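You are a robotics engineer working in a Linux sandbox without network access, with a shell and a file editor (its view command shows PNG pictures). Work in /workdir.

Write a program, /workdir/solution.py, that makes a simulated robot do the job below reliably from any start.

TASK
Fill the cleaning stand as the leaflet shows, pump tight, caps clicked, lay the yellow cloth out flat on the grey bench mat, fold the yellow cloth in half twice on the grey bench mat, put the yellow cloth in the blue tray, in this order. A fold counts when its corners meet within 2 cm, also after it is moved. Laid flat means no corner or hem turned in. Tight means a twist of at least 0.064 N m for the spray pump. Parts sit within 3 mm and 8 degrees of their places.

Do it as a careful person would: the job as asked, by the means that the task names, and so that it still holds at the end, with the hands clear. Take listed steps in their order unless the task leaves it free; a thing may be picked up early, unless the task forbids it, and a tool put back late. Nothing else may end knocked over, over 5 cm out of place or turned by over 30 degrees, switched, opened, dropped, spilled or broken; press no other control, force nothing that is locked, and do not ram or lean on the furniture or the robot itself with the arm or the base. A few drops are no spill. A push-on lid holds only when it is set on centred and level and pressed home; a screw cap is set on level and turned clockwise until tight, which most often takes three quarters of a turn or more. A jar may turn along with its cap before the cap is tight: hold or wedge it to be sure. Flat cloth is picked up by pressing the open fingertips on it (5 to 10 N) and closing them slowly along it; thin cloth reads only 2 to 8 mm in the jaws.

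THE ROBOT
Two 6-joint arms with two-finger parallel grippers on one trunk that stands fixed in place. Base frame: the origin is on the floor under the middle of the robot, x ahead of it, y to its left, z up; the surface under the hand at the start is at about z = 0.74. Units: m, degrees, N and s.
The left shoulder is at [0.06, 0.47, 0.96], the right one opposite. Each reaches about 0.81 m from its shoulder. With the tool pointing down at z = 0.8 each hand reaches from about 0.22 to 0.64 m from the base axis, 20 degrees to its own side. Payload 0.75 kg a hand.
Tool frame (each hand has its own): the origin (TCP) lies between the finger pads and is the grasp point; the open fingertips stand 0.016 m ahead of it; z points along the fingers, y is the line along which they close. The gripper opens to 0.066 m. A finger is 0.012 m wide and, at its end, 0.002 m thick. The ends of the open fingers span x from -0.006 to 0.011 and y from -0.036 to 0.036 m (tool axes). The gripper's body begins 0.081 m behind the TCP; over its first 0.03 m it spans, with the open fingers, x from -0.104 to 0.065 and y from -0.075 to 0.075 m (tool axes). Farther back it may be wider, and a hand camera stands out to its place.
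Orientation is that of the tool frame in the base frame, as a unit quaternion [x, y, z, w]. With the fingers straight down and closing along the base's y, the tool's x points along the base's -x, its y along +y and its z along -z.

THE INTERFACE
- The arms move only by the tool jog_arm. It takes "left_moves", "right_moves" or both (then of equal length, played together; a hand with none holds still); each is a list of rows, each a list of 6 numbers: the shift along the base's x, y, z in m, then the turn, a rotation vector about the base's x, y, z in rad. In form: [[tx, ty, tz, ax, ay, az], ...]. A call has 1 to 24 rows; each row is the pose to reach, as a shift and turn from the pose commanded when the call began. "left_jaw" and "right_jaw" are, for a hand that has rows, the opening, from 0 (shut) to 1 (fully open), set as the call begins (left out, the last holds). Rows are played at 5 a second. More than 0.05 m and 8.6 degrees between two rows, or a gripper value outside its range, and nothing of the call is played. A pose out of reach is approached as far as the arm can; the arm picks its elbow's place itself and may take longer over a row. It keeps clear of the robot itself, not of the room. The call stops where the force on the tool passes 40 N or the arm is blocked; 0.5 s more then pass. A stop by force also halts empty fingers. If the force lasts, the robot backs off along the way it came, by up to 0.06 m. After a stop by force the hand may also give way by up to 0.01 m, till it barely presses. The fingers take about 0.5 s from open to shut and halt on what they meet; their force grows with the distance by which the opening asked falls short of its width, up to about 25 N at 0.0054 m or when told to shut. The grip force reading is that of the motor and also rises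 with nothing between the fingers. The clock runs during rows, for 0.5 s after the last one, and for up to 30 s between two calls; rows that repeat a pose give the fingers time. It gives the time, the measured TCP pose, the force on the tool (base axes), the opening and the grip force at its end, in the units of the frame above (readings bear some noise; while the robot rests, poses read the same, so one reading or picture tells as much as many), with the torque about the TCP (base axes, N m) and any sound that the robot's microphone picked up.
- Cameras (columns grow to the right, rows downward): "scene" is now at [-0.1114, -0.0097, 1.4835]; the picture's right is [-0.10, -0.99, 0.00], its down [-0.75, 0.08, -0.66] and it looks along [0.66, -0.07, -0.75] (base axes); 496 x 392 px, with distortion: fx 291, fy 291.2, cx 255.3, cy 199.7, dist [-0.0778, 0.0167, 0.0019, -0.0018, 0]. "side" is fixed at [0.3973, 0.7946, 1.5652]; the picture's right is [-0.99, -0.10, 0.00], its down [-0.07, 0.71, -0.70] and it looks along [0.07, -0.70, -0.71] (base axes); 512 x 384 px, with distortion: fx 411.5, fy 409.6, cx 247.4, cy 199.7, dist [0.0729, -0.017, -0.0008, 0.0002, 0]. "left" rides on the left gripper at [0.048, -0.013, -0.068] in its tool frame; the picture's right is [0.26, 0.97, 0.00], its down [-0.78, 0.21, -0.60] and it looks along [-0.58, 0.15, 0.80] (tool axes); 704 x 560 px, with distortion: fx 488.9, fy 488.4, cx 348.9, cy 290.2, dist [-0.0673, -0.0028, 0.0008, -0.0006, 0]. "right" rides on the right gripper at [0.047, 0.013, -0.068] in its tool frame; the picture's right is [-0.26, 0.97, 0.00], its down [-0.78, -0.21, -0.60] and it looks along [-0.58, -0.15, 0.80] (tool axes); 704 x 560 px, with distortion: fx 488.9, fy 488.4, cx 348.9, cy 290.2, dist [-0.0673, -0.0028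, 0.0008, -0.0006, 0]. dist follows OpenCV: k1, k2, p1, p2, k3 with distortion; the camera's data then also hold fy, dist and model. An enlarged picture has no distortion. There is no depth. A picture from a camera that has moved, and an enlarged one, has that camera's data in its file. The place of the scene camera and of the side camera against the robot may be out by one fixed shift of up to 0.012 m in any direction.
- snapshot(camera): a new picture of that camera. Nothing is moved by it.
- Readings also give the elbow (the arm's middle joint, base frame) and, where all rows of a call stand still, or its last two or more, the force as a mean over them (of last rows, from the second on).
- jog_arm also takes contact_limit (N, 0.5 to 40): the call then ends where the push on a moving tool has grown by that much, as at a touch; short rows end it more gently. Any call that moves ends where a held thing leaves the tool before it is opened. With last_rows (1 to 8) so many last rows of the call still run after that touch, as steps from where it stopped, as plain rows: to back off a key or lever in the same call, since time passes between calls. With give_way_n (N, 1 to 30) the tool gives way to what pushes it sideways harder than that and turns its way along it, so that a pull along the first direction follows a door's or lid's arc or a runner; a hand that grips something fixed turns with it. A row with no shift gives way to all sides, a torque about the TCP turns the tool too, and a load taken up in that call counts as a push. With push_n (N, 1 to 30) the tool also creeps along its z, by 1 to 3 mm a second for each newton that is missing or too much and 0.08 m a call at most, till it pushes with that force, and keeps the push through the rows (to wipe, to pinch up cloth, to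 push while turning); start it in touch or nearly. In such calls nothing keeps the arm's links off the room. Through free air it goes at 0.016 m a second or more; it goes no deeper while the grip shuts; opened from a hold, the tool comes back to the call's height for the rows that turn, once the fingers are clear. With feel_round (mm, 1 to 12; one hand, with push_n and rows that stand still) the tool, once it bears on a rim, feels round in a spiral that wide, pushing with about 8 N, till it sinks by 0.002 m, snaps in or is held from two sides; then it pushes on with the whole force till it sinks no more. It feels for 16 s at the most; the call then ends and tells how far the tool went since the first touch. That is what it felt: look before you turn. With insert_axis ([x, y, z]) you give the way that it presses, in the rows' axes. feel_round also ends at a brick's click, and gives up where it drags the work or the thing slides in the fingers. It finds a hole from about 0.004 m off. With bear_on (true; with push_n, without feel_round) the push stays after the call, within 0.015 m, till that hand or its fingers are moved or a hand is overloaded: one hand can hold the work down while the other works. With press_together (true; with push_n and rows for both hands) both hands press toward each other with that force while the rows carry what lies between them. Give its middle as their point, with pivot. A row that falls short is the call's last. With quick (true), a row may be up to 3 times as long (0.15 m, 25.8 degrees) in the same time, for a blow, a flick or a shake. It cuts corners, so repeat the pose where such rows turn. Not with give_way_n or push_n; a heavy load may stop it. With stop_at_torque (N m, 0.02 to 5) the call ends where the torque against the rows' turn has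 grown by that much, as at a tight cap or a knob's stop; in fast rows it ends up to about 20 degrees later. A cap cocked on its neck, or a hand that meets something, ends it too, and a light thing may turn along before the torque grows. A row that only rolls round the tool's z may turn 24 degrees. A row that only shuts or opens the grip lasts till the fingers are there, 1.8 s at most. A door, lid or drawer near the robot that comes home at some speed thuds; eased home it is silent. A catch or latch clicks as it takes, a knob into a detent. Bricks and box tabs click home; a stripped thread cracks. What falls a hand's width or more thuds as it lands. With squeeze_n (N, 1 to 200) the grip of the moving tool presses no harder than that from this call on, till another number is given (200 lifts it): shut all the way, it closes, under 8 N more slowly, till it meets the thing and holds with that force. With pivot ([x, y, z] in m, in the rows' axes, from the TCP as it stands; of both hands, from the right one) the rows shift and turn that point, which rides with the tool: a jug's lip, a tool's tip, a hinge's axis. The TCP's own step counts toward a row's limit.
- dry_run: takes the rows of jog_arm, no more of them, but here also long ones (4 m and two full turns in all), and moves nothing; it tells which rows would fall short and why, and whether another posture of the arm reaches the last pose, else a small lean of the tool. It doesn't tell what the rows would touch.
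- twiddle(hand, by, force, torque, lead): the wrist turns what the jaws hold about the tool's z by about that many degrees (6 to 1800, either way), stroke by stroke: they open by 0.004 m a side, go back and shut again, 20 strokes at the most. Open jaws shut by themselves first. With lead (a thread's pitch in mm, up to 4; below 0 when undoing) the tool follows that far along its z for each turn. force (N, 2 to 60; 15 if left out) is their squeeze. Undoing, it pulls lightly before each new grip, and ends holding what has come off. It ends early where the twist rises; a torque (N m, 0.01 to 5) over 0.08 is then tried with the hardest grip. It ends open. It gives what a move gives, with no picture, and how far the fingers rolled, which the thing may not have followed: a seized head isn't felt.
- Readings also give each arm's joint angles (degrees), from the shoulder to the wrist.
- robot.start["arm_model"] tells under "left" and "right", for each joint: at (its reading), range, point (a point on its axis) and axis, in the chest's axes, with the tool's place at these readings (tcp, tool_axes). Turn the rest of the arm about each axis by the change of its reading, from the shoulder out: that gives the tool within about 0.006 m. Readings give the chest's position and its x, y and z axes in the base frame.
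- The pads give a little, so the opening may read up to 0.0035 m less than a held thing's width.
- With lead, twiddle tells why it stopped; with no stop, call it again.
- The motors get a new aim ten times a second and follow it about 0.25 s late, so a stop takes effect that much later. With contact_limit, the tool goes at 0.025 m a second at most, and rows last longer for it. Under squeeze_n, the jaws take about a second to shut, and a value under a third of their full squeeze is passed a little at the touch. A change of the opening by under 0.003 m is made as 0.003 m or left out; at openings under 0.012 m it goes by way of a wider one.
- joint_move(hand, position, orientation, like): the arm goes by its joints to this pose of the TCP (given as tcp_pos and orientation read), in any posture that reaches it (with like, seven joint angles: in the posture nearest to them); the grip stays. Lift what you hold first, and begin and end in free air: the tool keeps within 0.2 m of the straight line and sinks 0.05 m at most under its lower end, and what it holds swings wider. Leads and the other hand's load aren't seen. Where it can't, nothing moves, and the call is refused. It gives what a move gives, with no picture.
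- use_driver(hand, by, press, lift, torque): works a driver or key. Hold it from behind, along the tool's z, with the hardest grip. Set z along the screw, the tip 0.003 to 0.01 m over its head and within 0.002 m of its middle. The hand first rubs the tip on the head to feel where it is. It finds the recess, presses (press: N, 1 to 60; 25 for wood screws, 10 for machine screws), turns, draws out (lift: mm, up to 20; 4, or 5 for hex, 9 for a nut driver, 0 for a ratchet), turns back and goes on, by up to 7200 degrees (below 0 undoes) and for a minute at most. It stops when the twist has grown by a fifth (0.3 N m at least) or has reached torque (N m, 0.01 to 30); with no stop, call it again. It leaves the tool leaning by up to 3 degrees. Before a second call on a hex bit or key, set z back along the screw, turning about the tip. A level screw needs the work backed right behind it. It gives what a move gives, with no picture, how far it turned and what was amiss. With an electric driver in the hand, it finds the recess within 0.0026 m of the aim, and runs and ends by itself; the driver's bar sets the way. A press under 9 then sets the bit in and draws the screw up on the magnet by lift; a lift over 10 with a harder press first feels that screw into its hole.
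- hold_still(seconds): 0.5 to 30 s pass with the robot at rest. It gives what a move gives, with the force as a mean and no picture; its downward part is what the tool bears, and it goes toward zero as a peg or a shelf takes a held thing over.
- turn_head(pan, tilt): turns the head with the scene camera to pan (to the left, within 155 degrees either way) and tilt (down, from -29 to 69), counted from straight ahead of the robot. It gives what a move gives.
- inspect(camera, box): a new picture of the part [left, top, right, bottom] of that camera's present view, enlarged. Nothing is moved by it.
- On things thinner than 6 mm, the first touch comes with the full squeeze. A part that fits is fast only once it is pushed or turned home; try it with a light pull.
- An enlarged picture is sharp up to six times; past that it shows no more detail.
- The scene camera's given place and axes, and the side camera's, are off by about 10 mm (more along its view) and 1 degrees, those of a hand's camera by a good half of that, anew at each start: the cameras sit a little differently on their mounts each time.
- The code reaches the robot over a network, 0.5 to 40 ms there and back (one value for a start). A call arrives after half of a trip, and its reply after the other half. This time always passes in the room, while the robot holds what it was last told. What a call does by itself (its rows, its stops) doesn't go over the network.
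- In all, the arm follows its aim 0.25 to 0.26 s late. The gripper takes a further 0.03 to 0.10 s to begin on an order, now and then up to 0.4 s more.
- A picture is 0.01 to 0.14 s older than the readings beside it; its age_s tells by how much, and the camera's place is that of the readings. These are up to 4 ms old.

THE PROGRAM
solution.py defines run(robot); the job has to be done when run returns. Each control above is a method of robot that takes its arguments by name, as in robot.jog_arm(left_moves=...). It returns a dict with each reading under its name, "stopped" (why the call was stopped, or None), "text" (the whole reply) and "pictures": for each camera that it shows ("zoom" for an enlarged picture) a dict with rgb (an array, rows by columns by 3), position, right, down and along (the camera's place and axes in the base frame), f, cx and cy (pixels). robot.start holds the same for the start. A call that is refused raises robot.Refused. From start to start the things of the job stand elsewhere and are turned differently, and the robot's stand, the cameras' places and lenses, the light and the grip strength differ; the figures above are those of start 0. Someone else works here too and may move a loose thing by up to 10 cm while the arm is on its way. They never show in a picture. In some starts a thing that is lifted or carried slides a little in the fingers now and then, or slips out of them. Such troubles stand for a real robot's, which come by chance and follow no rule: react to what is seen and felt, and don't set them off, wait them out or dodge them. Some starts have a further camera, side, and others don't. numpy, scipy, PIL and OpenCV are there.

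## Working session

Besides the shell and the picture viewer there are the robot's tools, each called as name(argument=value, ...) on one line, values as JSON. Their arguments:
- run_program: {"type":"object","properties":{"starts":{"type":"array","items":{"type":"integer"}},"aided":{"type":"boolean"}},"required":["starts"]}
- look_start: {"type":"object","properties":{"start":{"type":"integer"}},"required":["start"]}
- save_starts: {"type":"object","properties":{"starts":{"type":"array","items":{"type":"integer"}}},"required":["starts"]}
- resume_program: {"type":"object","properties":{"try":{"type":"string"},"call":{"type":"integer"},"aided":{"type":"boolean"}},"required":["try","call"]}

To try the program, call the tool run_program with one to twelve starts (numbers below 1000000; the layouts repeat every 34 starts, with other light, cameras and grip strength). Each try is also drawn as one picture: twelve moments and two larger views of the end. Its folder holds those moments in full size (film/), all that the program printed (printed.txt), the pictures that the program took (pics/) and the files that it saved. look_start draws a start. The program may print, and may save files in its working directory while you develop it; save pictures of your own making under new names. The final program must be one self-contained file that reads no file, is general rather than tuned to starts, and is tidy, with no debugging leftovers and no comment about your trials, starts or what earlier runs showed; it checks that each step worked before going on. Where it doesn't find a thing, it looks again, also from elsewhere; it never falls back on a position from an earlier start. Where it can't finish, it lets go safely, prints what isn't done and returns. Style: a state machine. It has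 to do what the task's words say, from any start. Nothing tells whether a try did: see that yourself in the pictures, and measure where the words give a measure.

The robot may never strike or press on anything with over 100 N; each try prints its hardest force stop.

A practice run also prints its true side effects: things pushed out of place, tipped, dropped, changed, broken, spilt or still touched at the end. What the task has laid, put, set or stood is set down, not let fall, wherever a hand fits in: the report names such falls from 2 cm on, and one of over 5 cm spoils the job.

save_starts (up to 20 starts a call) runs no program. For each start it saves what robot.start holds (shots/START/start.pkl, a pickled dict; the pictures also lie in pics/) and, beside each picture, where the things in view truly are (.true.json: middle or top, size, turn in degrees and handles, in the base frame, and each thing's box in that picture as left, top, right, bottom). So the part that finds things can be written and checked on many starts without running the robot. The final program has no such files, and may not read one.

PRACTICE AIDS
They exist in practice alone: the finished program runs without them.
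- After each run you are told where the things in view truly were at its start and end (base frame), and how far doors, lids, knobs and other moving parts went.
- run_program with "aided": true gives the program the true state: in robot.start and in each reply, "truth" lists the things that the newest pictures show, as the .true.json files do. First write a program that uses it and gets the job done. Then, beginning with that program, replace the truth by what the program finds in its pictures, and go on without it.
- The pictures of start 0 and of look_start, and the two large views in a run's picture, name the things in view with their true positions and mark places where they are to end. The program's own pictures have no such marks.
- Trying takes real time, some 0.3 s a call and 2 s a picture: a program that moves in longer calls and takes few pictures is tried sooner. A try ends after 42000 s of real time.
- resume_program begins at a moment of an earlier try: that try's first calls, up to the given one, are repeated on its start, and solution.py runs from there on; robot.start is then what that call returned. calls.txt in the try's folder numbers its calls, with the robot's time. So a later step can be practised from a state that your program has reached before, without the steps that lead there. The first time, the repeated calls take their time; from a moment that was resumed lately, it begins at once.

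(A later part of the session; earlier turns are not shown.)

```bash
cd /workdir; cat > dev/t_q.py <<'E'
from dv import *
import sys
R=Run(sys.argv[1])
for n in range(int(sys.argv[2]),int(sys.argv[3])):
    name,e=R.L[n]
    if name in('jog_arm','joint_move'):
        a=e['args']
        print(n,name,len(a.get('left_moves',[])),len(a.get('right_moves',[])),a.get('left_jaw',''),'L',(R.q[n]['left']/DEG).round(),(R.tool(n,'left').p*1e3).round(),'R',(R.q[n]['right']/DEG).round(),(R.tool(n,'right').p*1e3).round(),(e.get('stopped') or '')[:50])
E
cd dev; python3 t_q.py 013_start71 220 243; cut -c1-300 ../runs/013_start71/notes.txt | sed -n '/^\[231 /,/^\[235 /p'; python3 t_q.py 013_start25 322 342;  python3 t_q.py 013_start25 364 372
```

```text
221 jog_arm 24 24 1.0 L [-66.  54.  69.  25.  29. -45.] [342. -58. 809.] R [  34.   71.   23.  -19.   74. -131.] [ 614. -166.  855.] 
224 jog_arm 5 5 0.6818181818181818 L [-62.  70.  32.  14.  47. -30.] [ 410. -116.  828.] R [  36.   63.   43.  -21.   62. -125.] [ 583. -165.  827.] 
225 jog_arm 4 4  L [-62.  75.  33.  15.  42. -31.] [ 410. -116.  779.] R [  36.   68.   44.  -22.   57. -123.] [ 582. -166.  773.] 
226 jog_arm 3 3  L [-62.  77.  32.  16.  40. -32.] [ 410. -116.  761.] R [  36.   70.   44.  -23.   55. -122.] [ 582. -166.  759.] 
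227 jog_arm 1 1  L [-62.  77.  32.  16.  41. -33.] [ 411. -116.  758.] R [  36.   70.   44.  -23.   55. -122.] [ 583. -166.  759.] 
228 jog_arm 1 0  L [-62.  77.  31.  16.  41. -33.] [ 411. -116.  758.] R [  36.   70.   44.  -23.   55. -122.] [ 583. -165.  759.] 
229 jog_arm 1 1 0.4431818181818181 L [-62.  77.  32.  16.  41. -32.] [ 410. -116.  757.] R [  36.   70.   44.  -23.   55. -122.] [ 584. -166.  759.] 
230 jog_arm 1 1 0.20454545454545453 L [-62.  77.  32.  16.  41. -32.] [ 411. -115.  757.] R [  36.   70.   44.  -23.   55. -122.] [ 585. -165.  759.] 
231 jog_arm 2 2 0.0 L [-62.  77.  32.  16.  41. -32.] [ 413. -113.  757.] R [  36.   70.   44.  -23.   55. -122.] [ 585. -165.  759.] 
232 jog_arm 4 4  L [-62.  73.  32.  15.  44. -31.] [ 410. -117.  795.] R [  36.   67.   44.  -22.   58. -123.] [ 582. -165.  790.] 
234 jog_arm 20 20  L [-62.  72.  32.  14.  45. -30.] [ 410. -117.  806.] R [  36.   66.   42.  -21.   61. -125.] [ 584. -163.  810.] 
235 jog_arm 12 0  L [-62.  70.  32.  14.  46. -30.] [ 409. -120.  829.] R [  36.   66.   41.  -21.   61. -125.] [ 585. -163.  811.] 
236 joint_move 0 0  L [-64.  52.  47.  15.  50. -31.] [377. -85. 926.] R [  36.   65.   41.  -21.   62. -125.] [ 584. -161.  814.] 
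237 jog_arm 18 0  L [-59.  31.  79.  14.  46. -35.] [362.  43. 941.] R [  42.   64.   41.  -18.   62. -124.] [ 553. -106.  831.] stopped in row 5 (left hand): the force on the too
238 joint_move 0 0  L [-44.  24.  85.   5.  50. -20.] [413. 145. 954.] R [  45.   62.   41.  -15.   61. -124.] [531. -67. 848.] stopped (left hand): the force on the tool passed 
239 jog_arm 0 12  L [-45.  24.  84.   6.  49. -21.] [415. 143. 954.] R [  52.   66.    4.  -10.   86. -127.] [ 486.    9. 1003.] 
240 joint_move 0 0  L [-45.  24.  84.   6.  49. -21.] [415. 143. 954.] R [  45.   58.   29.  -14.   76. -127.] [528. -71. 954.] 
241 jog_arm 0 24  L [-48.  24.  83.   3.  48. -21.] [397. 109. 964.] R [ 46.  27.  74. -15.  67. -72.] [ 417. -162.  983.] stopped in row 9 (right hand): the force on the to
242 joint_move 0 0  L [-51.  24.  83.   2.  46. -21.] [383.  85. 971.] R [ 44.  22.  78. -11.  72. -62.] [ 399. -190.  995.] stopped (right hand): the force on the tool passed
[231 356s]   pinched [('left', array([ 2.65,  2.58, -3.  ]), 0.0042), ('right', array([ 2.37, -1.58,  2.35]), 0.0061)]
[232 357s]   swept [('left', array([-0.82, -1.34,  0.08]), 0.0042), ('right', array([-0.95, -1.43, -2.33]), 0.0042)]
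[233 357s]   TRUE taken open 0.28 top 0.798 [ 489  -31  743  553 -105  743  608 -169  798  403 -113  780] d01 12 23 30 02 13 [ 98 101 213 124 190 155]
[234 358s]   swept [('left', array([ -39.06, -135.05, -267.95]), 0.0042), ('right', array([ 138.14,   17.35, -263.66]), 0.0042)]
[234 358s]   < REFUSED jog_arm row 1 steps farther than a row can; nothing moved
[234 358s] Trouble in spread: jog_arm was refused: row 1 steps farther than a row can; nothing moved.
[234 358s] STATE recover dust blower
[234 358s]   < REFUSED jog_arm row 1 steps farther than a row can; nothing moved
[234 358s] Trouble in recover: jog_arm was refused: row 1 steps farther than a row can; nothing moved.
[234 358s] STATE recover dust blower
[237 361s]   < jog_arm stopped in row 5 (left hand): the force on the tool passed its limit at 40 N (the readings are from after the stop); the commanded pose is now the measured one | stops so far: 1, the hardest at 40 N / stopped in row 5 (left hand): the force on the tool passed its limit at 40 N
[238 363s]   < joint_move stopped (left hand): the force on the tool passed its limit at 40 N (the readings are from after the stop); the commanded pose is now the measured one | stops so far: 2, the hardest at 40 N / stopped (left hand): the force on the tool passed its limit at 40 N (the readings 
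[239 365s]   < jog_arm  | stops so far: 2, the hardest at 40 N
[240 366s]   < joint_move  | stops so far: 2, the hardest at 40 N
[241 369s]   < jog_arm stopped in row 9 (right hand): the force on the tool passed its limit at 40 N (the readings are from after the stop); the commanded pose is now the measured one | stops so far: 3, the hardest at 40 N / stopped in row 9 (right hand): the force on the tool passed its limit at 40
[242 370s]   < joint_move stopped (right hand): the force on the tool passed its limit at 40 N (the readings are from after the stop); the commanded pose is now the measured one | stops so far: 4, the hardest at 40 N / stopped (right hand): the force on the tool passed its limit at 40 N (the reading
[242 370s] STATE judge_cloth dust blower
[242 370s]   < REFUSED jog_arm row 12 steps farther than a row can; nothing moved
[242 370s] Trouble in judge_cloth: jog_arm was refused: row 12 steps farther than a row can; nothing moved.
[242 370s] STATE recover dust blower
[242 370s]   < REFUSED jog_arm row 5 steps farther than a row can; nothing moved
[242 370s] Trouble in recover: jog_arm was refused: row 5 steps farther than a row can; nothing moved.
[242 370s] STATE recover dust blower
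[243 372s]   < jog_arm  | stops so far: 4, the hardest at 40 N
[244 373s]   < joint_move  | stops so far: 4, the hardest at 40 N
[245 374s]   < jog_arm stopped in row 3 (left hand): the force on the tool passed its limit at 40 N (the readings are from after the stop); the commanded pose is now the measured one | stops so far: 5, the hardest at 40 N / stopped in row 3 (left hand): the force on the tool passed its limit at 40 N
[246 375s]   < joint_move stopped (left hand): the force on the tool passed its limit at 40 N (the readings are from after the stop); the commanded pose is now the measured one | stops so far: 6, the hardest at 40 N / stopped (left hand): the force on the tool passed its limit at 40 N (the readings 
[247 377s]   < jog_arm  | stops so far: 6, the hardest at 40 N
[248 379s]   < joint_move  | stops so far: 6, the hardest at 40 N
[249 380s]   < jog_arm stopped in row 4 (right hand): the force on the tool passed its limit at 40 N (the readings are from after the stop); the commanded pose is now the measured one | stops so far: 7, the hardest at 40 N / stopped in row 4 (right hand): the force on the tool passed its limit at 40
[250 382s]   < joint_move stopped (right hand): the force on the tool passed its limit at 41 N (the readings are from after the stop); the commanded pose is now the measured one | stops so far: 8, the hardest at 41 N / stopped (right hand): the force on the tool passed its limit at 41 N (the reading
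[250 382s] STATE judge_cloth dust blower
[250 382s]   < REFUSED jog_arm row 10 steps farther than a row can; nothing moved
[250 382s] Trouble in judge_cloth: jog_arm was refused: row 10 steps farther than a row can; nothing moved.
[250 382s] STATE recover dust blower
[250 382s]   < REFUSED jog_arm row 6 steps farther than a row can; nothing moved
[250 382s] Trouble in recover: jog_arm was refused: row 6 steps farther than a row can; nothing moved.
[250 382s] STATE recover dust blower
[251 384s]   < jog_arm  | stops so far: 8, the hardest at 41 N
[252 385s]   < joint_move  | stops so far: 8, the hardest at 41 N
[253 386s]   < jog_arm stopped in row 2 (left hand): the force on the tool passed its limit at 41 N (the readings are from after the stop); the commanded pose is now the measured one | stops so far: 9, the hardest at 41 N / stopped in row 2 (left hand): the force on the tool passed its limit at 41 N
[254 387s]   < joint_move stopped (left hand): the force on the tool passed its limit at 43 N (the readings are from after the stop); the commanded pose is now the measured one | stops so far: 10, the hardest at 43 N / stopped (left hand): the force on the tool passed its limit at 43 N (the readings
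[255 389s]   < jog_arm  | stops so far: 10, the hardest at 43 N
[256 391s]   < joint_move  | stops so far: 10, the hardest at 43 N
[257 392s]   < jog_arm stopped in row 2 (right hand): the force on the tool passed its limit at 40 N (the readings are from after the stop); the commanded pose is now the measured one | stops so far: 11, the hardest at 43 N / stopped in row 2 (right hand): the force on the tool passed its limit at 4
[258 393s]   < joint_move stopped (right hand): the force on the tool passed its limit at 41 N (the readings are from after the stop); the commanded pose is now the measured one | stops so far: 12, the hardest at 43 N / stopped (right hand): the force on the tool passed its limit at 41 N (the readin
[258 393s] STATE judge_cloth dust blower
[259 395s]   < jog_arm  | stops so far: 12, the hardest at 43 N
[259 395s]   < REFUSED joint_move it found no way there; nothing moved
[259 395s] Trouble in judge_cloth: joint_move was refused: it found no way there; nothing moved.
[259 395s] STATE recover dust blower
[259 395s]   < REFUSED jog_arm row 6 steps farther than a row can; nothing moved
[259 395s] Trouble in recover: jog_arm was refused: row 6 steps farther than a row can; nothing moved.
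[259 395s] STATE recover dust blower
[260 395s]   < jog_arm  | stops so far: 12, the hardest at 43 N
[260 395s]   < REFUSED joint_move it found no way there; nothing moved
[260 395s] Trouble in recover: joint_move was refused: it found no way there; nothing moved.
[260 395s] STATE recover dust blower
[261 396s]   < jog_arm  | stops so far: 12, the hardest at 43 N
[261 396s]   < REFUSED joint_move it found no way there; nothing moved
[261 396s] Trouble in recover: joint_move was refused: it found no way there; nothing moved.
[261 396s] STATE recover dust blower
[262 397s]   < jog_arm  | stops so far: 12, the hardest at 43 N
[262 397s]   < REFUSED joint_move it found no way there; nothing moved
[262 397s] Trouble in recover: joint_move was refused: it found no way there; nothing moved.
[262 397s] STATE recover dust blower
[263 398s]   < jog_arm  | stops so far: 12, the hardest at 43 N
[263 398s]   < REFUSED joint_move it found no way there; nothing moved
[263 398s] Trouble in recover: joint_move was refused: it found no way there; nothing moved.
[263 398s] STATE recover dust blower
[264 398s]   < jog_arm  | stops so far: 12, the hardest at 43 N
[264 398s]   < REFUSED joint_move it found no way there; nothing moved
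[264 398s] Trouble in recover: joint_move was refused: it found no way there; nothing moved.
[264 398s] STATE recover dust blower
[265 399s]   < jog_arm  | stops so far: 12, the hardest at 43 N
[265 399s]   < REFUSED joint_move it found no way there; nothing moved
[265 399s] Trouble in recover: joint_move was refused: it found no way there; nothing moved.
[265 399s] STATE recover dust blower
[266 400s]   < jog_arm  | stops so far: 12, the hardest at 43 N
[266 400s]   < REFUSED joint_move it found no way there; nothing moved
[266 400s] Trouble in recover: joint_move was refused: it found no way there; nothing moved.
[266 400s] STATE recover dust blower
[267 400s]   < jog_arm  | stops so far: 12, the hardest at 43 N
[267 400s]   < REFUSED joint_move it found no way there; nothing moved
[267 400s] Trouble in recover: joint_move was refused: it found no way there; nothing moved.
[267 400s] STATE recover dust blower
[268 401s]   < jog_arm  | stops so far: 12, the hardest at 43 N
[268 401s]   < REFUSED joint_move it found no way there; nothing moved
[268 401s] Trouble in recover: joint_move was refused: it found no way there; nothing moved.
[268 401s] STATE recover dust blower
[269 402s]   < jog_arm  | stops so far: 12, the hardest at 43 N
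[269 402s]   < REFUSED joint_move it found no way there; nothing moved
[269 402s] Trouble in recover: joint_move was refused: it found no way there; nothing moved.
[269 402s] STATE recover dust blower
[270 403s]   < jog_arm  | stops so far: 12, the hardest at 43 N
[270 403s]   < REFUSED joint_move it found no way there; nothing moved
[270 403s] Trouble in recover: joint_move was refused: it found no way there; nothing moved.
[270 403s] STATE recover dust blower
[271 403s]   < jog_arm  | stops so far: 12, the hardest at 43 N
[271 403s]   < REFUSED joint_move it found no way there; nothing moved
[271 403s] Trouble in recover: joint_move was refused: it found no way there; nothing moved.
[271 403s] STATE recover dust blower
[272 404s]   < jog_arm  | stops so far: 12, the hardest at 43 N
[272 404s]   < REFUSED joint_move it found no way there; nothing moved
[272 404s] Trouble in recover: joint_move was refused: it found no way there; nothing moved.
[272 404s] STATE recover dust blower
[273 405s]   < jog_arm  | stops so far: 12, the hardest at 43 N
[273 405s]   < REFUSED joint_move it found no way there; nothing moved
[273 405s] Trouble in recover: joint_move was refused: it found no way there; nothing moved.
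[273 405s] STATE recover dust blower
[274 406s]   < jog_arm  | stops so far: 12, the hardest at 43 N
[274 406s]   < REFUSED joint_move it found no way there; nothing moved
[274 406s] Trouble in recover: joint_move was refused: it found no way there; nothing moved.
[274 406s] STATE recover dust blower
[275 406s]   < jog_arm  | stops so far: 12, the hardest at 43 N
[275 406s]   < REFUSED joint_move it found no way there; nothing moved
[275 406s] Trouble in recover: joint_move was refused: it found no way there; nothing moved.
[275 406s] STATE recover dust blower
[276 407s]   < jog_arm  | stops so far: 12, the hardest at 43 N
[276 407s]   < REFUSED joint_move it found no way there; nothing moved
[276 407s] Trouble in recover: joint_move was refused: it found no way there; nothing moved.
[276 407s] STATE recover dust blower
[277 408s]   < jog_arm  | stops so far: 12, the hardest at 43 N
[277 408s]   < REFUSED joint_move it found no way there; nothing moved
[277 408s] Trouble in recover: joint_move was refused: it found no way there; nothing moved.
[277 408s] STATE recover dust blower
[278 408s]   < jog_arm  | stops so far: 12, the hardest at 43 N
[278 408s]   < REFUSED joint_move it found no way there; nothing moved
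[278 408s] Trouble in recover: joint_move was refused: it found no way there; nothing moved.
[278 408s] STATE recover dust blower
[279 409s]   < jog_arm  | stops so far: 12, the hardest at 43 N
[279 409s]   < REFUSED joint_move it found no way there; nothing moved
[279 409s] Trouble in recover: joint_move was refused: it found no way there; nothing moved.
[279 409s] STATE recover dust blower
[280 410s]   < jog_arm  | stops so far: 12, the hardest at 43 N
[280 410s]   < REFUSED joint_move it found no way there; nothing moved
[280 410s] Trouble in recover: joint_move was refused: it found no way there; nothing moved.
[280 410s] STATE recover dust blower
[281 410s]   < jog_arm  | stops so far: 12, the hardest at 43 N
[281 410s]   < REFUSED joint_move it found no way there; nothing moved
[281 410s] Trouble in recover: joint_move was refused: it found no way there; nothing moved.
[281 410s] STATE recover dust blower
[282 411s]   < jog_arm  | stops so far: 12, the hardest at 43 N
[282 411s]   < REFUSED joint_move it found no way there; nothing moved
[282 411s] Trouble in recover: joint_move was refused: it found no way there; nothing moved.
[282 411s] STATE recover dust blower
[283 412s]   < jog_arm  | stops so far: 12, the hardest at 43 N
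[283 412s]   < REFUSED joint_move it found no way there; nothing moved
[283 412s] Trouble in recover: joint_move was refused: it found no way there; nothing moved.
[283 412s] STATE recover dust blower
[284 413s]   < jog_arm  | stops so far: 12, the hardest at 43 N
[284 413s]   < REFUSED joint_move it found no way there; nothing moved
[284 413s] Trouble in recover: joint_move was refused: it found no way there; nothing moved.
[284 413s] STATE recover dust blower
[285 413s]   < jog_arm  | stops so far: 12, the hardest at 43 N
[285 413s]   < REFUSED joint_move it found no way there; nothing moved
[285 413s] Trouble in recover: joint_move was refused: it found no way there; nothing moved.
[285 413s] STATE recover dust blower
[286 414s]   < jog_arm  | stops so far: 12, the hardest at 43 N
[286 414s]   < REFUSED joint_move it found no way there; nothing moved
[286 414s] Trouble in recover: joint_move was refused: it found no way there; nothing moved.
[286 414s] STATE recover dust blower
[287 415s]   < jog_arm  | stops so far: 12, the hardest at 43 N
[287 415s]   < REFUSED joint_move it found no way there; nothing moved
[287 415s] Trouble in recover: joint_move was refused: it found no way there; nothing moved.
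[287 415s] STATE recover dust blower
[288 416s]   < jog_arm  | stops so far: 12, the hardest at 43 N
[288 416s]   < REFUSED joint_move it found no way there; nothing moved
[288 416s] Trouble in recover: joint_move was refused: it found no way there; nothing moved.
[288 416s] STATE recover dust blower
[289 416s]   < jog_arm  | stops so far: 12, the hardest at 43 N
[289 416s]   < REFUSED joint_move it found no way there; nothing moved
[289 416s] Trouble in recover: joint_move was refused: it found no way there; nothing moved.
[289 416s] STATE recover dust blower
[290 417s]   < jog_arm  | stops so far: 12, the hardest at 43 N
[290 417s]   < REFUSED joint_move it found no way there; nothing moved
[290 417s] Trouble in recover: joint_move was refused: it found no way there; nothing moved.
[290 417s] STATE recover dust blower
[291 418s]   < jog_arm  | stops so far: 12, the hardest at 43 N
[291 418s]   < REFUSED joint_move it found no way there; nothing moved
[291 418s] Trouble in recover: joint_move was refused: it found no way there; nothing moved.
[291 418s] STATE finish dust blower
[292 418s]   < jog_arm  | stops so far: 12, the hardest at 43 N
[292 418s]   < REFUSED joint_move it found no way there; nothing moved
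[292 418s] The hands are not clear: joint_move was refused: it found no way there; nothing moved.
[292 418s] Not done: lay the cloth out flat, fold the cloth, fold the cloth again, put the cloth in the tray.
[292 418s] END wall 1657 cpu 36
323 jog_arm 4 4 0.6818181818181818 L [-71.  72.  23.   6.  75. -56.] [ 280. -110.  827.] R [38. 72. 23. -2. 86. 37.] [ 525. -116.  825.] 
324 jog_arm 4 4  L [-71.  76.  26.   7.  70. -57.] [ 281. -107.  773.] R [38. 76. 25. -2. 80. 37.] [ 525. -117.  773.] 
325 jog_arm 2 2  L [-71.  78.  26.   7.  68. -58.] [ 282. -109.  760.] R [38. 78. 25. -2. 78. 38.] [ 526. -115.  759.] 
326 jog_arm 1 1  L [-71.  78.  26.   7.  68. -58.] [ 282. -110.  760.] R [38. 78. 25. -2. 78. 38.] [ 526. -115.  759.] 
327 jog_arm 1 1 0.4431818181818181 L [-71.  78.  26.   7.  68. -58.] [ 282. -111.  760.] R [38. 78. 24. -2. 78. 37.] [ 527. -116.  759.] 
328 jog_arm 1 1 0.20454545454545453 L [-71.  78.  26.   7.  67. -58.] [ 281. -112.  761.] R [38. 78. 24. -3. 78. 38.] [ 529. -118.  760.] stopped in row 1 (right hand): the held thing left
329 jog_arm 2 2 0.0 L [-71.  78.  25.   7.  68. -58.] [ 282. -113.  764.] R [38. 78. 24. -2. 79. 38.] [ 529. -117.  763.] 
330 jog_arm 3 3  L [-71.  74.  24.   7.  72. -57.] [ 281. -116.  805.] R [38. 75. 23. -2. 82. 37.] [ 528. -114.  801.] 
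332 jog_arm 23 23  L [-53.  63.   5. -16.  63.  57.] [ 441. -117. 1086.] R [ 16.  22.  59.  -1. 100. 103.] [ 449. -361. 1091.] 
333 jog_arm 2 2  L [-53.  63.   5. -16.  63.  57.] [ 441. -117. 1086.] R [ 16.  22.  58.  -1. 101. 104.] [ 449. -361. 1097.] 
335 jog_arm 4 4  L [-52.  63.   5. -17.  62.  58.] [ 445. -118. 1088.] R [ 17.  28.  45.  -3. 107. 103.] [ 472. -354. 1113.] 
336 jog_arm 3 3 0.0 L [-52.  63.   5. -17.  62.  58.] [ 445. -118. 1089.] R [ 17.  28.  45.  -3. 107. 103.] [ 472. -354. 1113.] 
337 jog_arm 24 24  L [-52.  63.   4. -17.  63.  58.] [ 444. -117. 1089.] R [ 18.  27.  48.  -4. 107. 104.] [ 461. -349. 1112.] 
338 jog_arm 5 5  L [-56.  52.  32. -19.  55.  55.] [ 381. -119. 1028.] R [ 22.  12.  77.  -4.  95. 108.] [ 387. -351. 1065.] 
340 jog_arm 2 2 0.45454545454545453 L [-56.  52.  33. -20.  55.  55.] [ 380. -118. 1028.] R [ 22.  12.  77.  -4.  95. 109.] [ 386. -351. 1065.] 
341 jog_arm 7 0  L [-53.  41.  54. -21.  46.  63.] [ 385.  -64. 1018.] R [ 22.  12.  77.  -4.  95. 109.] [ 385. -352. 1065.] 
364 jog_arm 3 3  L [-51.  59.  12. -26.  57.  51.] [ 442. -118. 1103.] R [ 16.  21.  62.   1.  97. -45.] [ 450. -356. 1079.] 
365 jog_arm 3 3  L [-50.  62.   3. -27.  62.  49.] [ 440. -114. 1133.] R [ 15.  21.  62.   1.  96. -45.] [ 451. -358. 1079.] 
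366 jog_arm 4 4  L [-50.  62.   2. -26.  62.  49.] [ 442. -114. 1132.] R [ 15.  21.  61.   1.  96. -45.] [ 452. -357. 1082.] 
368 jog_arm 8 8  L [-50.  62.   1. -25.  61.  49.] [ 446. -115. 1133.] R [ 16.  23.  57.   0.  96. -45.] [ 465. -351. 1092.] 
369 jog_arm 3 3 0.0 L [-50.  62.   1. -25.  61.  49.] [ 446. -115. 1135.] R [ 16.  23.  57.   0.  96. -45.] [ 466. -351. 1092.] 
370 jog_arm 18 18  L [-50.  63.   0. -24.  61.  48.] [ 447. -116. 1133.] R [ 16.  28.  43.  -0. 105. -45.] [ 481. -347. 1128.] 
371 jog_arm 2 2 0.45454545454545453 L [-50.  63.   0. -24.  61.  49.] [ 447. -116. 1133.] R [ 16.  28.  42.  -0. 105. -45.] [ 481. -347. 1129.] 
```

```bash
cd /workdir/runs/013_start25; python3 ../../dev/mont.py /workdir/out/a.png 5 380 $(grep "TRUE judge" notes.txt | head -20 | sed 's/^\[\([0-9]*\) .*/\1/' | awk '{printf "img/%04d.png ", $1}')
```

```text
(no output)
```

View /workdir/out/a.png

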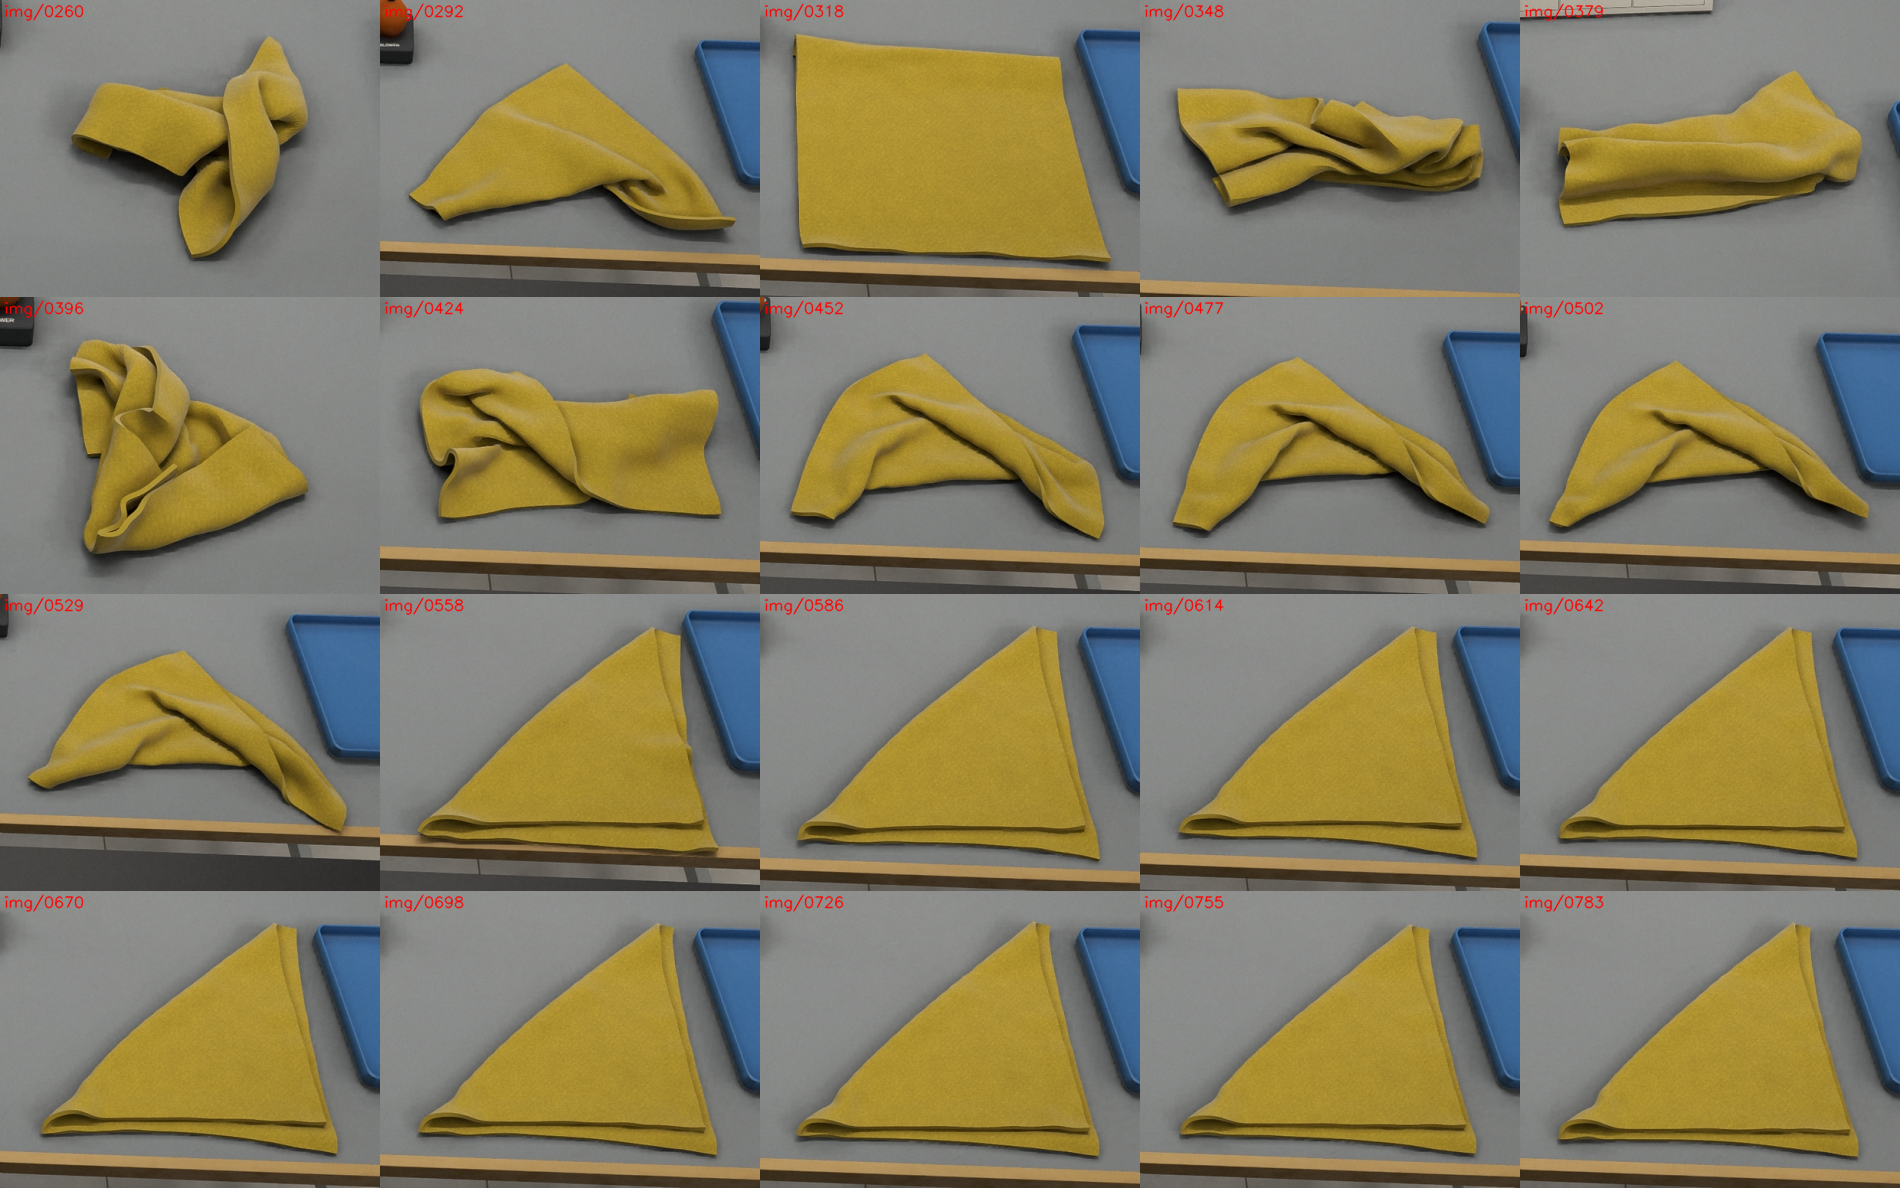

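```bash
cd /workdir/dev
cat > t_x.py <<'E'
from dv import *
import re
L=read_log('/workdir/runs/013_start71')
print([l for l in L[234][1]['text'].split('\n') if not re.match(r'(left_|right_|chest|head)',l)], L[234][1]['t'],L[233][1]['t'], [k for k in L[234][1]])
R=Run('013_start71'); print(arms_gap({h:R.tool(234,h) for h in HANDS},0.004), arms_gap({h:R.tool(232,h) for h in HANDS},0.004))
L=read_log('/workdir/runs/011_start25')
seen=set()
for n,e in L:
    if n=='dry_run':
        k=re.sub(r'[-\d.]+','#',e['text'])
        if k not in seen: seen.add(k); print(e['text'][:500], list(e))
# odd lines in all replies
from collections import Counter
C=Counter()
import glob
for d in glob.glob('/workdir/runs/013_*'):
    for n,e in read_log(d):
        for l in e['text'].split('\n'): C[re.sub(r'[-\d.]+','#',l)[:150]]+=1
for k,v in C.most_common():
    if v<1500: print(v,k)
E
python3 t_x.py | cut -c1-700
```

```text
Traceback (most recent call last):
  File "/workdir/dev/t_x.py", line 4, in <module>
    print([l for l in L[234][1]['text'].split('\n') if not re.match(r'(left_|right_|chest|head)',l)], L[234][1]['t'],L[233][1]['t'], [k for k in L[234][1]])
                                                                                                                     ~~~~~~~~~^^^^^
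KeyError: 't'
```

```bash
cd /workdir/dev; cat > t_f.py <<'E'
from dv import *
import sys,re,glob
for d in sorted(glob.glob('/workdir/runs/%s_*'%sys.argv[1])):
    R=Run(d.split('/')[-1]); lines=open(d+'/notes.txt').read().split('\n')
    num=lambda l:int(l[1:].split()[0])
    for i,l in enumerate(lines):
        if 'TRUE folded' in l:
            n=num(l); f=max(j for j in range(i) if 'FOLD' in lines[j]); hands=[h for h in HANDS if "'%s'"%h in lines[f]]
            j=min(j for j in range(i,len(lines)) if 'TRUE judge' in lines[j]); far=num([x for x in lines[f:i] if 'far side' in x][0])
            C=lambda n:np.array(R.T[n]['yellow cloth']['own_corners'])
            C0,C1,C2,C3=C(num(lines[f])),C(far),C(n),C(num(lines[j]))
            moved=np.argsort(-length((C2-C0)[:,:2]))[:2]; base=[k for k in range(4) if k not in moved]
            way=unit((C0[base].mean(0)-C0[moved].mean(0))*[1,1,0]); lat=np.cross(UP,way)
            for h in hands:
                lift,rel=(R.tool(far,h)*TIP).p,(R.tool(n,h)*TIP).p
                ms=[moved[np.argmin(length(C2[moved]-rel))]] if len(hands)==2 else moved
                for m in ms:
                    b=base[np.argmin(length(C3[base]-C3[m]))] if len(hands)==2 else base[0]
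                    B=C1[b] if len(hands)==2 else C1[base].mean(0)
                    free=(B-lift)@way; flap=(C3[m]-rel)@way
                    print(d[-7:],len(hands),h[0],'w %.1f'%(R.w[n][h]*1e3),'zlift %.0f free %.0f flap %.0f K %.0f'%((lift[2]-TABLE)*1e3,free*1e3,flap*1e3,(free+flap)*1e3),'base moved %.0f %.0f'%((C2[b]-C1[b])@way*1e3,(C3[b]-C2[b])@way*1e3),'err %.0f lat %.0f'%((C3[m]-C3[b])@way*1e3,(C3[m]-C3[b])@lat*1e3), 'zrel %.0f'%((rel[2]-TABLE)*1e3))
E
python3 t_f.py 013
```

```text
_start1 2 l w 4.5 zlift 196 free 128 flap 27 K 155 base moved -1 0 err 16 lat -7 zrel 19
_start1 2 r w 2.7 zlift 199 free 119 flap 24 K 143 base moved 0 -1 err 11 lat 3 zrel 19
_start1 1 l w 10.6 zlift 197 free 140 flap 33 K 173 base moved 1 1 err 12 lat 9 zrel 27
_start1 1 l w 10.6 zlift 197 free 140 flap 28 K 168 base moved 1 1 err 6 lat -8 zrel 27
start10 2 l w 3.7 zlift 188 free 131 flap 23 K 154 base moved 3 -5 err 6 lat -3 zrel 12
start10 2 r w 4.0 zlift 189 free 132 flap 31 K 163 base moved 0 -8 err 19 lat 1 zrel 12
start10 1 r w 6.7 zlift 189 free 136 flap 20 K 156 base moved 6 -5 err -1 lat -14 zrel 19
start10 1 r w 6.7 zlift 189 free 136 flap 13 K 149 base moved 6 -5 err -8 lat 8 zrel 19
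start15 2 l w 3.3 zlift 188 free 121 flap 32 K 153 base moved -0 -7 err 17 lat -4 zrel 12
start15 2 r w 4.0 zlift 191 free 124 flap 43 K 167 base moved 13 0 err 4 lat -6 zrel 14
start15 1 r w 10.6 zlift 191 free 153 flap 12 K 164 base moved 6 -4 err -9 lat -1 zrel 18
start15 1 r w 10.6 zlift 191 free 153 flap -9 K 144 base moved 6 -4 err -30 lat 20 zrel 18
start16 2 l w 4.1 zlift 204 free 108 flap 28 K 135 base moved -4 3 err 16 lat -1 zrel 21
start16 2 r w 4.1 zlift 194 free 126 flap 34 K 161 base moved -5 -3 err 24 lat 16 zrel 17
start16 1 r w 10.4 zlift 194 free 141 flap 36 K 177 base moved 10 -1 err 4 lat 1 zrel 24
start16 1 r w 10.4 zlift 194 free 141 flap 26 K 168 base moved 10 -1 err -6 lat 23 zrel 24
start38 2 l w 4.8 zlift 189 free 142 flap 65 K 207 base moved 8 -2 err 48 lat -12 zrel 13
start38 2 r w 4.4 zlift 190 free 166 flap 43 K 209 base moved -2 -1 err 19 lat 3 zrel 13
start38 1 r w 10.1 zlift 189 free 147 flap 17 K 164 base moved 3 -4 err 1 lat 16 zrel 18
start38 1 r w 10.1 zlift 189 free 147 flap 2 K 149 base moved 3 -4 err -15 lat 42 zrel 18
_start8 2 l w 4.3 zlift 188 free 154 flap 30 K 184 base moved -2 -5 err -2 lat 0 zrel 11
_start8 2 r w 4.1 zlift 192 free 135 flap 17 K 152 base moved 5 -9 err 1 lat 4 zrel 11
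_start8 1 r w 9.5 zlift 196 free 129 flap 26 K 155 base moved 4 -0 err 1 lat -9 zrel 22
_start8 1 r w 9.5 zlift 196 free 129 flap 16 K 145 base moved 4 -0 err -9 lat -8 zrel 22
```

```bash
cd /workdir/dev; sed -i "s/, L\[234\]\[1\]\['t'\],L\[233\]\[1\]\['t'\]//" t_x.py; python3 t_x.py | cut -c1-600
```

```text
['t: 358.0', 'left hand out of reach, approached as far as the arm can: row 1 (row 1: the arm would meet the other arm; short by 0.012 m and 0.0 degrees)', "left joints allow a turn about the tool's z of: [200.0, -140.0]", "right joints allow a turn about the tool's z of: [300.0, -50.0]"] ['stopped', 'text', 't', 'left_tcp_pos', 'left_orientation', 'left_contact_force', 'left_wrist_torque', 'left_grip_width', 'left_grasp_force', 'left_joint angles', 'left_elbow', 'left hand out of reach, approached as far as the arm can', 'right_tcp_pos', 'right_orientation', 'right_contact_force', 'right_wris
0.029112630892188095 0.025067827719313717
1157 right joints allow a turn about the tool's z of: [#, #]
543 # times; it has an f, cx and cy of its own
521 taken
476 left_mean force: [#, #, #]
476 right_mean force: [#, #, #]
229 stops so far: #, the hardest at # N
36 left hand out of reach, approached as far as the arm can: row # (row #: the arm would meet the other arm; short by # m and # degrees)
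30 stopped in row # (left hand): the torque grew by the amount asked; the commanded pose is now the measured one
19 left hand out of reach, approached as far as the arm can: row # (row #: the arm is stretched; short by # m and # degrees)
15 heard: snap
13 stopped in row # (left hand): the held thing left the tool; the commanded pose is now the measured one
12 stopped in row # (right hand): the held thing left the tool; the commanded pose is now the measured one
8 right hand out of reach, approached as far as the arm can: row # (row #: the arm is stretched; short by # m and # degrees)
7 right hand out of reach, approached as far as the arm can: row # (row #: joint # at its end (# is at the shoulder); short by # m and # degrees)
5 stopped in row # (left hand): the force on the tool passed its limit at # N (the readings are from after the stop); the commanded pose is now the meas
3 stopped (left hand): the force on the tool passed its limit at # N (the readings are from after the stop); the commanded pose is now the measured one
3 stopped in row # (right hand): the force on the tool passed its limit at # N (the readings are from after the stop); the commanded pose is now the mea
3 stopped (right hand): the force on the tool passed its limit at # N (the readings are from after the stop); the commanded pose is now the measured one
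2 left hand out of reach, approached as far as the arm can: row # (row #: joint # at its end (# is at the shoulder); short by # m and # degrees)
1 heard: thud, thud
```

```bash
cd /workdir/dev; cat > t_x.py <<'E'
from dv import *
import re,glob
ok=[]
for d in sorted(glob.glob('/workdir/runs/013_*')):
    R=Run(d.split('/')[-1]); t=0
    for n,(name,e) in enumerate(R.L):
        if name!='jog_arm': continue
        m=[l for l in e['text'].split('\n') if 'out of reach' in l]
        P={h:forward(h,R.q[n][h]) for h in HANDS}; g=arms_gap(P,max(R.w[n].values()))
        rows=max(len(e['args'].get(h+'_moves',[])) for h in HANDS)
        if m and not(d.endswith('71') and n>243): print(d[-7:],n,'rows',rows,'dt %.1f'%(e['t']-t),'gap %.0f'%(g*1e3),'q1 q2',[(R.q[n][h][1:3]/DEG).round() for h in HANDS],[re.sub(r'hand out.*can:|degrees|is at the shoulder','',l) for l in m])
        elif not m: ok.append((round(g*1e3),d[-7:],n))
        t=e['t']
print(sorted(ok)[:25])
L=read_log('/workdir/runs/011_start25'); print(len(L))
E
python3 t_x.py | sed 's/array//g' | cut -c1-230; ls ../runs/011_start25; head -c 1500 ../runs/011_start25/printed.txt
```

```text
_start1 219 rows 2 dt 0.8 gap 71 q1 q2 [([54.,  3.]), ([53.,  7.])] ['left  row 1 (row 1: the arm is stretched; short by 0.01 m and 1.0 )']
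_start1 221 rows 8 dt 0.7 gap 74 q1 q2 [([55.,  1.]), ([53.,  3.])] ['left  row 1 (row 1: the arm is stretched; short by 0.014 m and 2.0 )', 'right  row 1 (row 1: the arm is stretched; short by 0.014 m and 3.0 )']
_start1 223 rows 24 dt 0.8 gap 66 q1 q2 [([56.,  2.]), ([54.,  3.])] ['left  row 1 (row 1: the arm is stretched; short by 0.028 m and 6.0 )', 'right  row 1 (row 1: the arm is stretched; short by 0.032 m and 6.0 )']
_start1 227 rows 11 dt 2.5 gap 90 q1 q2 [([29., 14.]), ([36.,  2.])] ['right  row 10 (row 10: the arm is stretched; short by 0.012 m and 0.0 )']
_start1 228 rows 24 dt 0.8 gap 91 q1 q2 [([30., 14.]), ([37.,  2.])] ['left  row 1 (row 1: joint 5 at its end (1 ); short by 0.048 m and 1.0 )', 'right  row 1 (row 1: the arm is stretched; short by 0.044 m and 3.0 )']
start15 214 rows 2 dt 0.7 gap 65 q1 q2 [([57.,  4.]), ([43., 24.])] ['left  row 1 (row 1: the arm is stretched; short by 0.021 m and 2.0 )']
start15 216 rows 9 dt 0.9 gap 69 q1 q2 [([57.,  4.]), ([46., 16.])] ['left  row 1 (row 1: the arm is stretched; short by 0.01 m and 2.0 )']
start15 218 rows 24 dt 1.2 gap 58 q1 q2 [([57.,  3.]), ([48., 12.])] ['left  row 1 (row 1: the arm is stretched; short by 0.021 m and 5.0 )']
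start15 222 rows 11 dt 2.2 gap 62 q1 q2 [([22., 44.]), ([19., 40.])] ['right  row 8 (row 8: joint 5 at its end (1 ); short by 0.008 m and 0.0 )']
start15 223 rows 10 dt 1.2 gap 58 q1 q2 [([37.,  3.]), ([19., 40.])] ['left  row 2 (row 2: the arm is stretched; short by 0.016 m and 1.0 )']
start15 226 rows 12 dt 0.7 gap 532 q1 q2 [([-22., 111.]), ([19., 39.])] ['right  row 1 (row 1: joint 5 at its end (1 ); short by 0.044 m and 1.0 )']
start15 227 rows 10 dt 1.8 gap 509 q1 q2 [([-22., 111.]), ([28., 32.])] ['right  row 6 (row 6: joint 5 at its end (1 ); short by 0.007 m and 0.0 )']
start15 228 rows 11 dt 1.4 gap 448 q1 q2 [([-22., 111.]), ([48., 14.])] ['right  row 4 (row 4: joint 5 at its end (1 ); short by 0.011 m and 0.0 )']
start15 229 rows 14 dt 0.8 gap 442 q1 q2 [([-22., 111.]), ([50., 12.])] ['right  row 1 (row 1: joint 5 at its end (1 ); short by 0.031 m and 1.0 )']
start15 230 rows 11 dt 0.8 gap 435 q1 q2 [([-22., 111.]), ([53.,  8.])] ['right  row 1 (row 1: joint 5 at its end (1 ); short by 0.024 m and 1.0 )']
start15 231 rows 11 dt 0.8 gap 433 q1 q2 [([-22., 111.]), ([54.,  8.])] ['right  row 1 (row 1: joint 5 at its end (1 ); short by 0.027 m and 1.0 )']
start16 70 rows 9 dt 0.8 gap 731 q1 q2 [([77.,  6.]), ([-21., 110.])] ['left  row 1 (row 1: the arm is stretched; short by 0.009 m and 0.0 )']
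start16 90 rows 9 dt 1.0 gap 728 q1 q2 [([78.,  4.]), ([-21., 110.])] ['left  row 2 (row 2: joint 2 at its end (1 ); short by 0.009 m and 0.0 )']
start25 333 rows 2 dt 0.8 gap 182 q1 q2 [([63.,  5.]), ([22., 58.])] ['left  row 1 (row 1: the arm is stretched; short by 0.034 m and 2.0 )']
start25 335 rows 4 dt 1.0 gap 178 q1 q2 [([63.,  5.]), ([28., 45.])] ['left  row 1 (row 1: the arm is stretched; short by 0.023 m and 3.0 )']
start25 337 rows 24 dt 0.8 gap 171 q1 q2 [([63.,  4.]), ([27., 48.])] ['left  row 1 (row 1: the arm is stretched; short by 0.037 m and 6.0 )']
start25 365 rows 3 dt 0.8 gap 142 q1 q2 [([62.,  3.]), ([21., 62.])] ['left  row 1 (row 1: the arm is stretched; short by 0.006 m and 1.0 )']
start25 366 rows 4 dt 0.7 gap 143 q1 q2 [([62.,  2.]), ([21., 61.])] ['left  row 1 (row 1: the arm is stretched; short by 0.036 m and 5.0 )']
start25 368 rows 8 dt 0.9 gap 141 q1 q2 [([62.,  1.]), ([23., 57.])] ['left  row 1 (row 1: the arm is stretched; short by 0.019 m and 5.0 )']
start25 370 rows 18 dt 0.8 gap 158 q1 q2 [([63.,  0.]), ([28., 43.])] ['left  row 1 (row 1: the arm is stretched; short by 0.044 m and 4.0 )']
start25 372 rows 9 dt 0.7 gap 159 q1 q2 [([62.,  1.]), ([28., 42.])] ['left  row 1 (row 1: the arm is stretched; short by 0.011 m and 3.0 )']
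start25 413 rows 5 dt 1.0 gap 125 q1 q2 [([64.,  4.]), ([25., 54.])] ['left  row 1 (row 1: the arm is stretched; short by 0.013 m and 3.0 )']
start25 415 rows 24 dt 0.8 gap 115 q1 q2 [([64.,  3.]), ([24., 56.])] ['left  row 1 (row 1: the arm is stretched; short by 0.034 m and 4.0 )']
start25 419 rows 13 dt 1.1 gap 104 q1 q2 [([60.,  2.]), ([17., 61.])] ['left  row 2 (row 2: the arm is stretched; short by 0.036 m and 3.0 )']
start71 234 rows 20 dt 0.8 gap 21 q1 q2 [([72., 32.]), ([66., 42.])] ['left  row 1 (row 1: the arm would meet the other arm; short by 0.012 m and 0.0 )']
start71 235 rows 12 dt 0.7 gap 10 q1 q2 [([70., 32.]), ([66., 41.])] ['left  row 1 (row 1: the arm would meet the other arm; short by 0.008 m and 0.0 )']
start71 239 rows 12 dt 4.0 gap 30 q1 q2 [([24., 84.]), ([66.,  4.])] ['right  row 10 (row 10: the arm is stretched; short by 0.017 m and 0.0 )']
[(6, 'start25', 854), (12, 'start38', 295), (13, 'start38', 290), (14, 'start38', 289), (14, 'start38', 291), (14, 'start38', 292), (14, 'start38', 294), (14, 'start38', 296), (15, 'start38', 293), (15, 'start38', 298), (15, 'star
7
calls.txt
film
film.png
log.pkl
notes.txt
pics
printed.txt
solution.py
```

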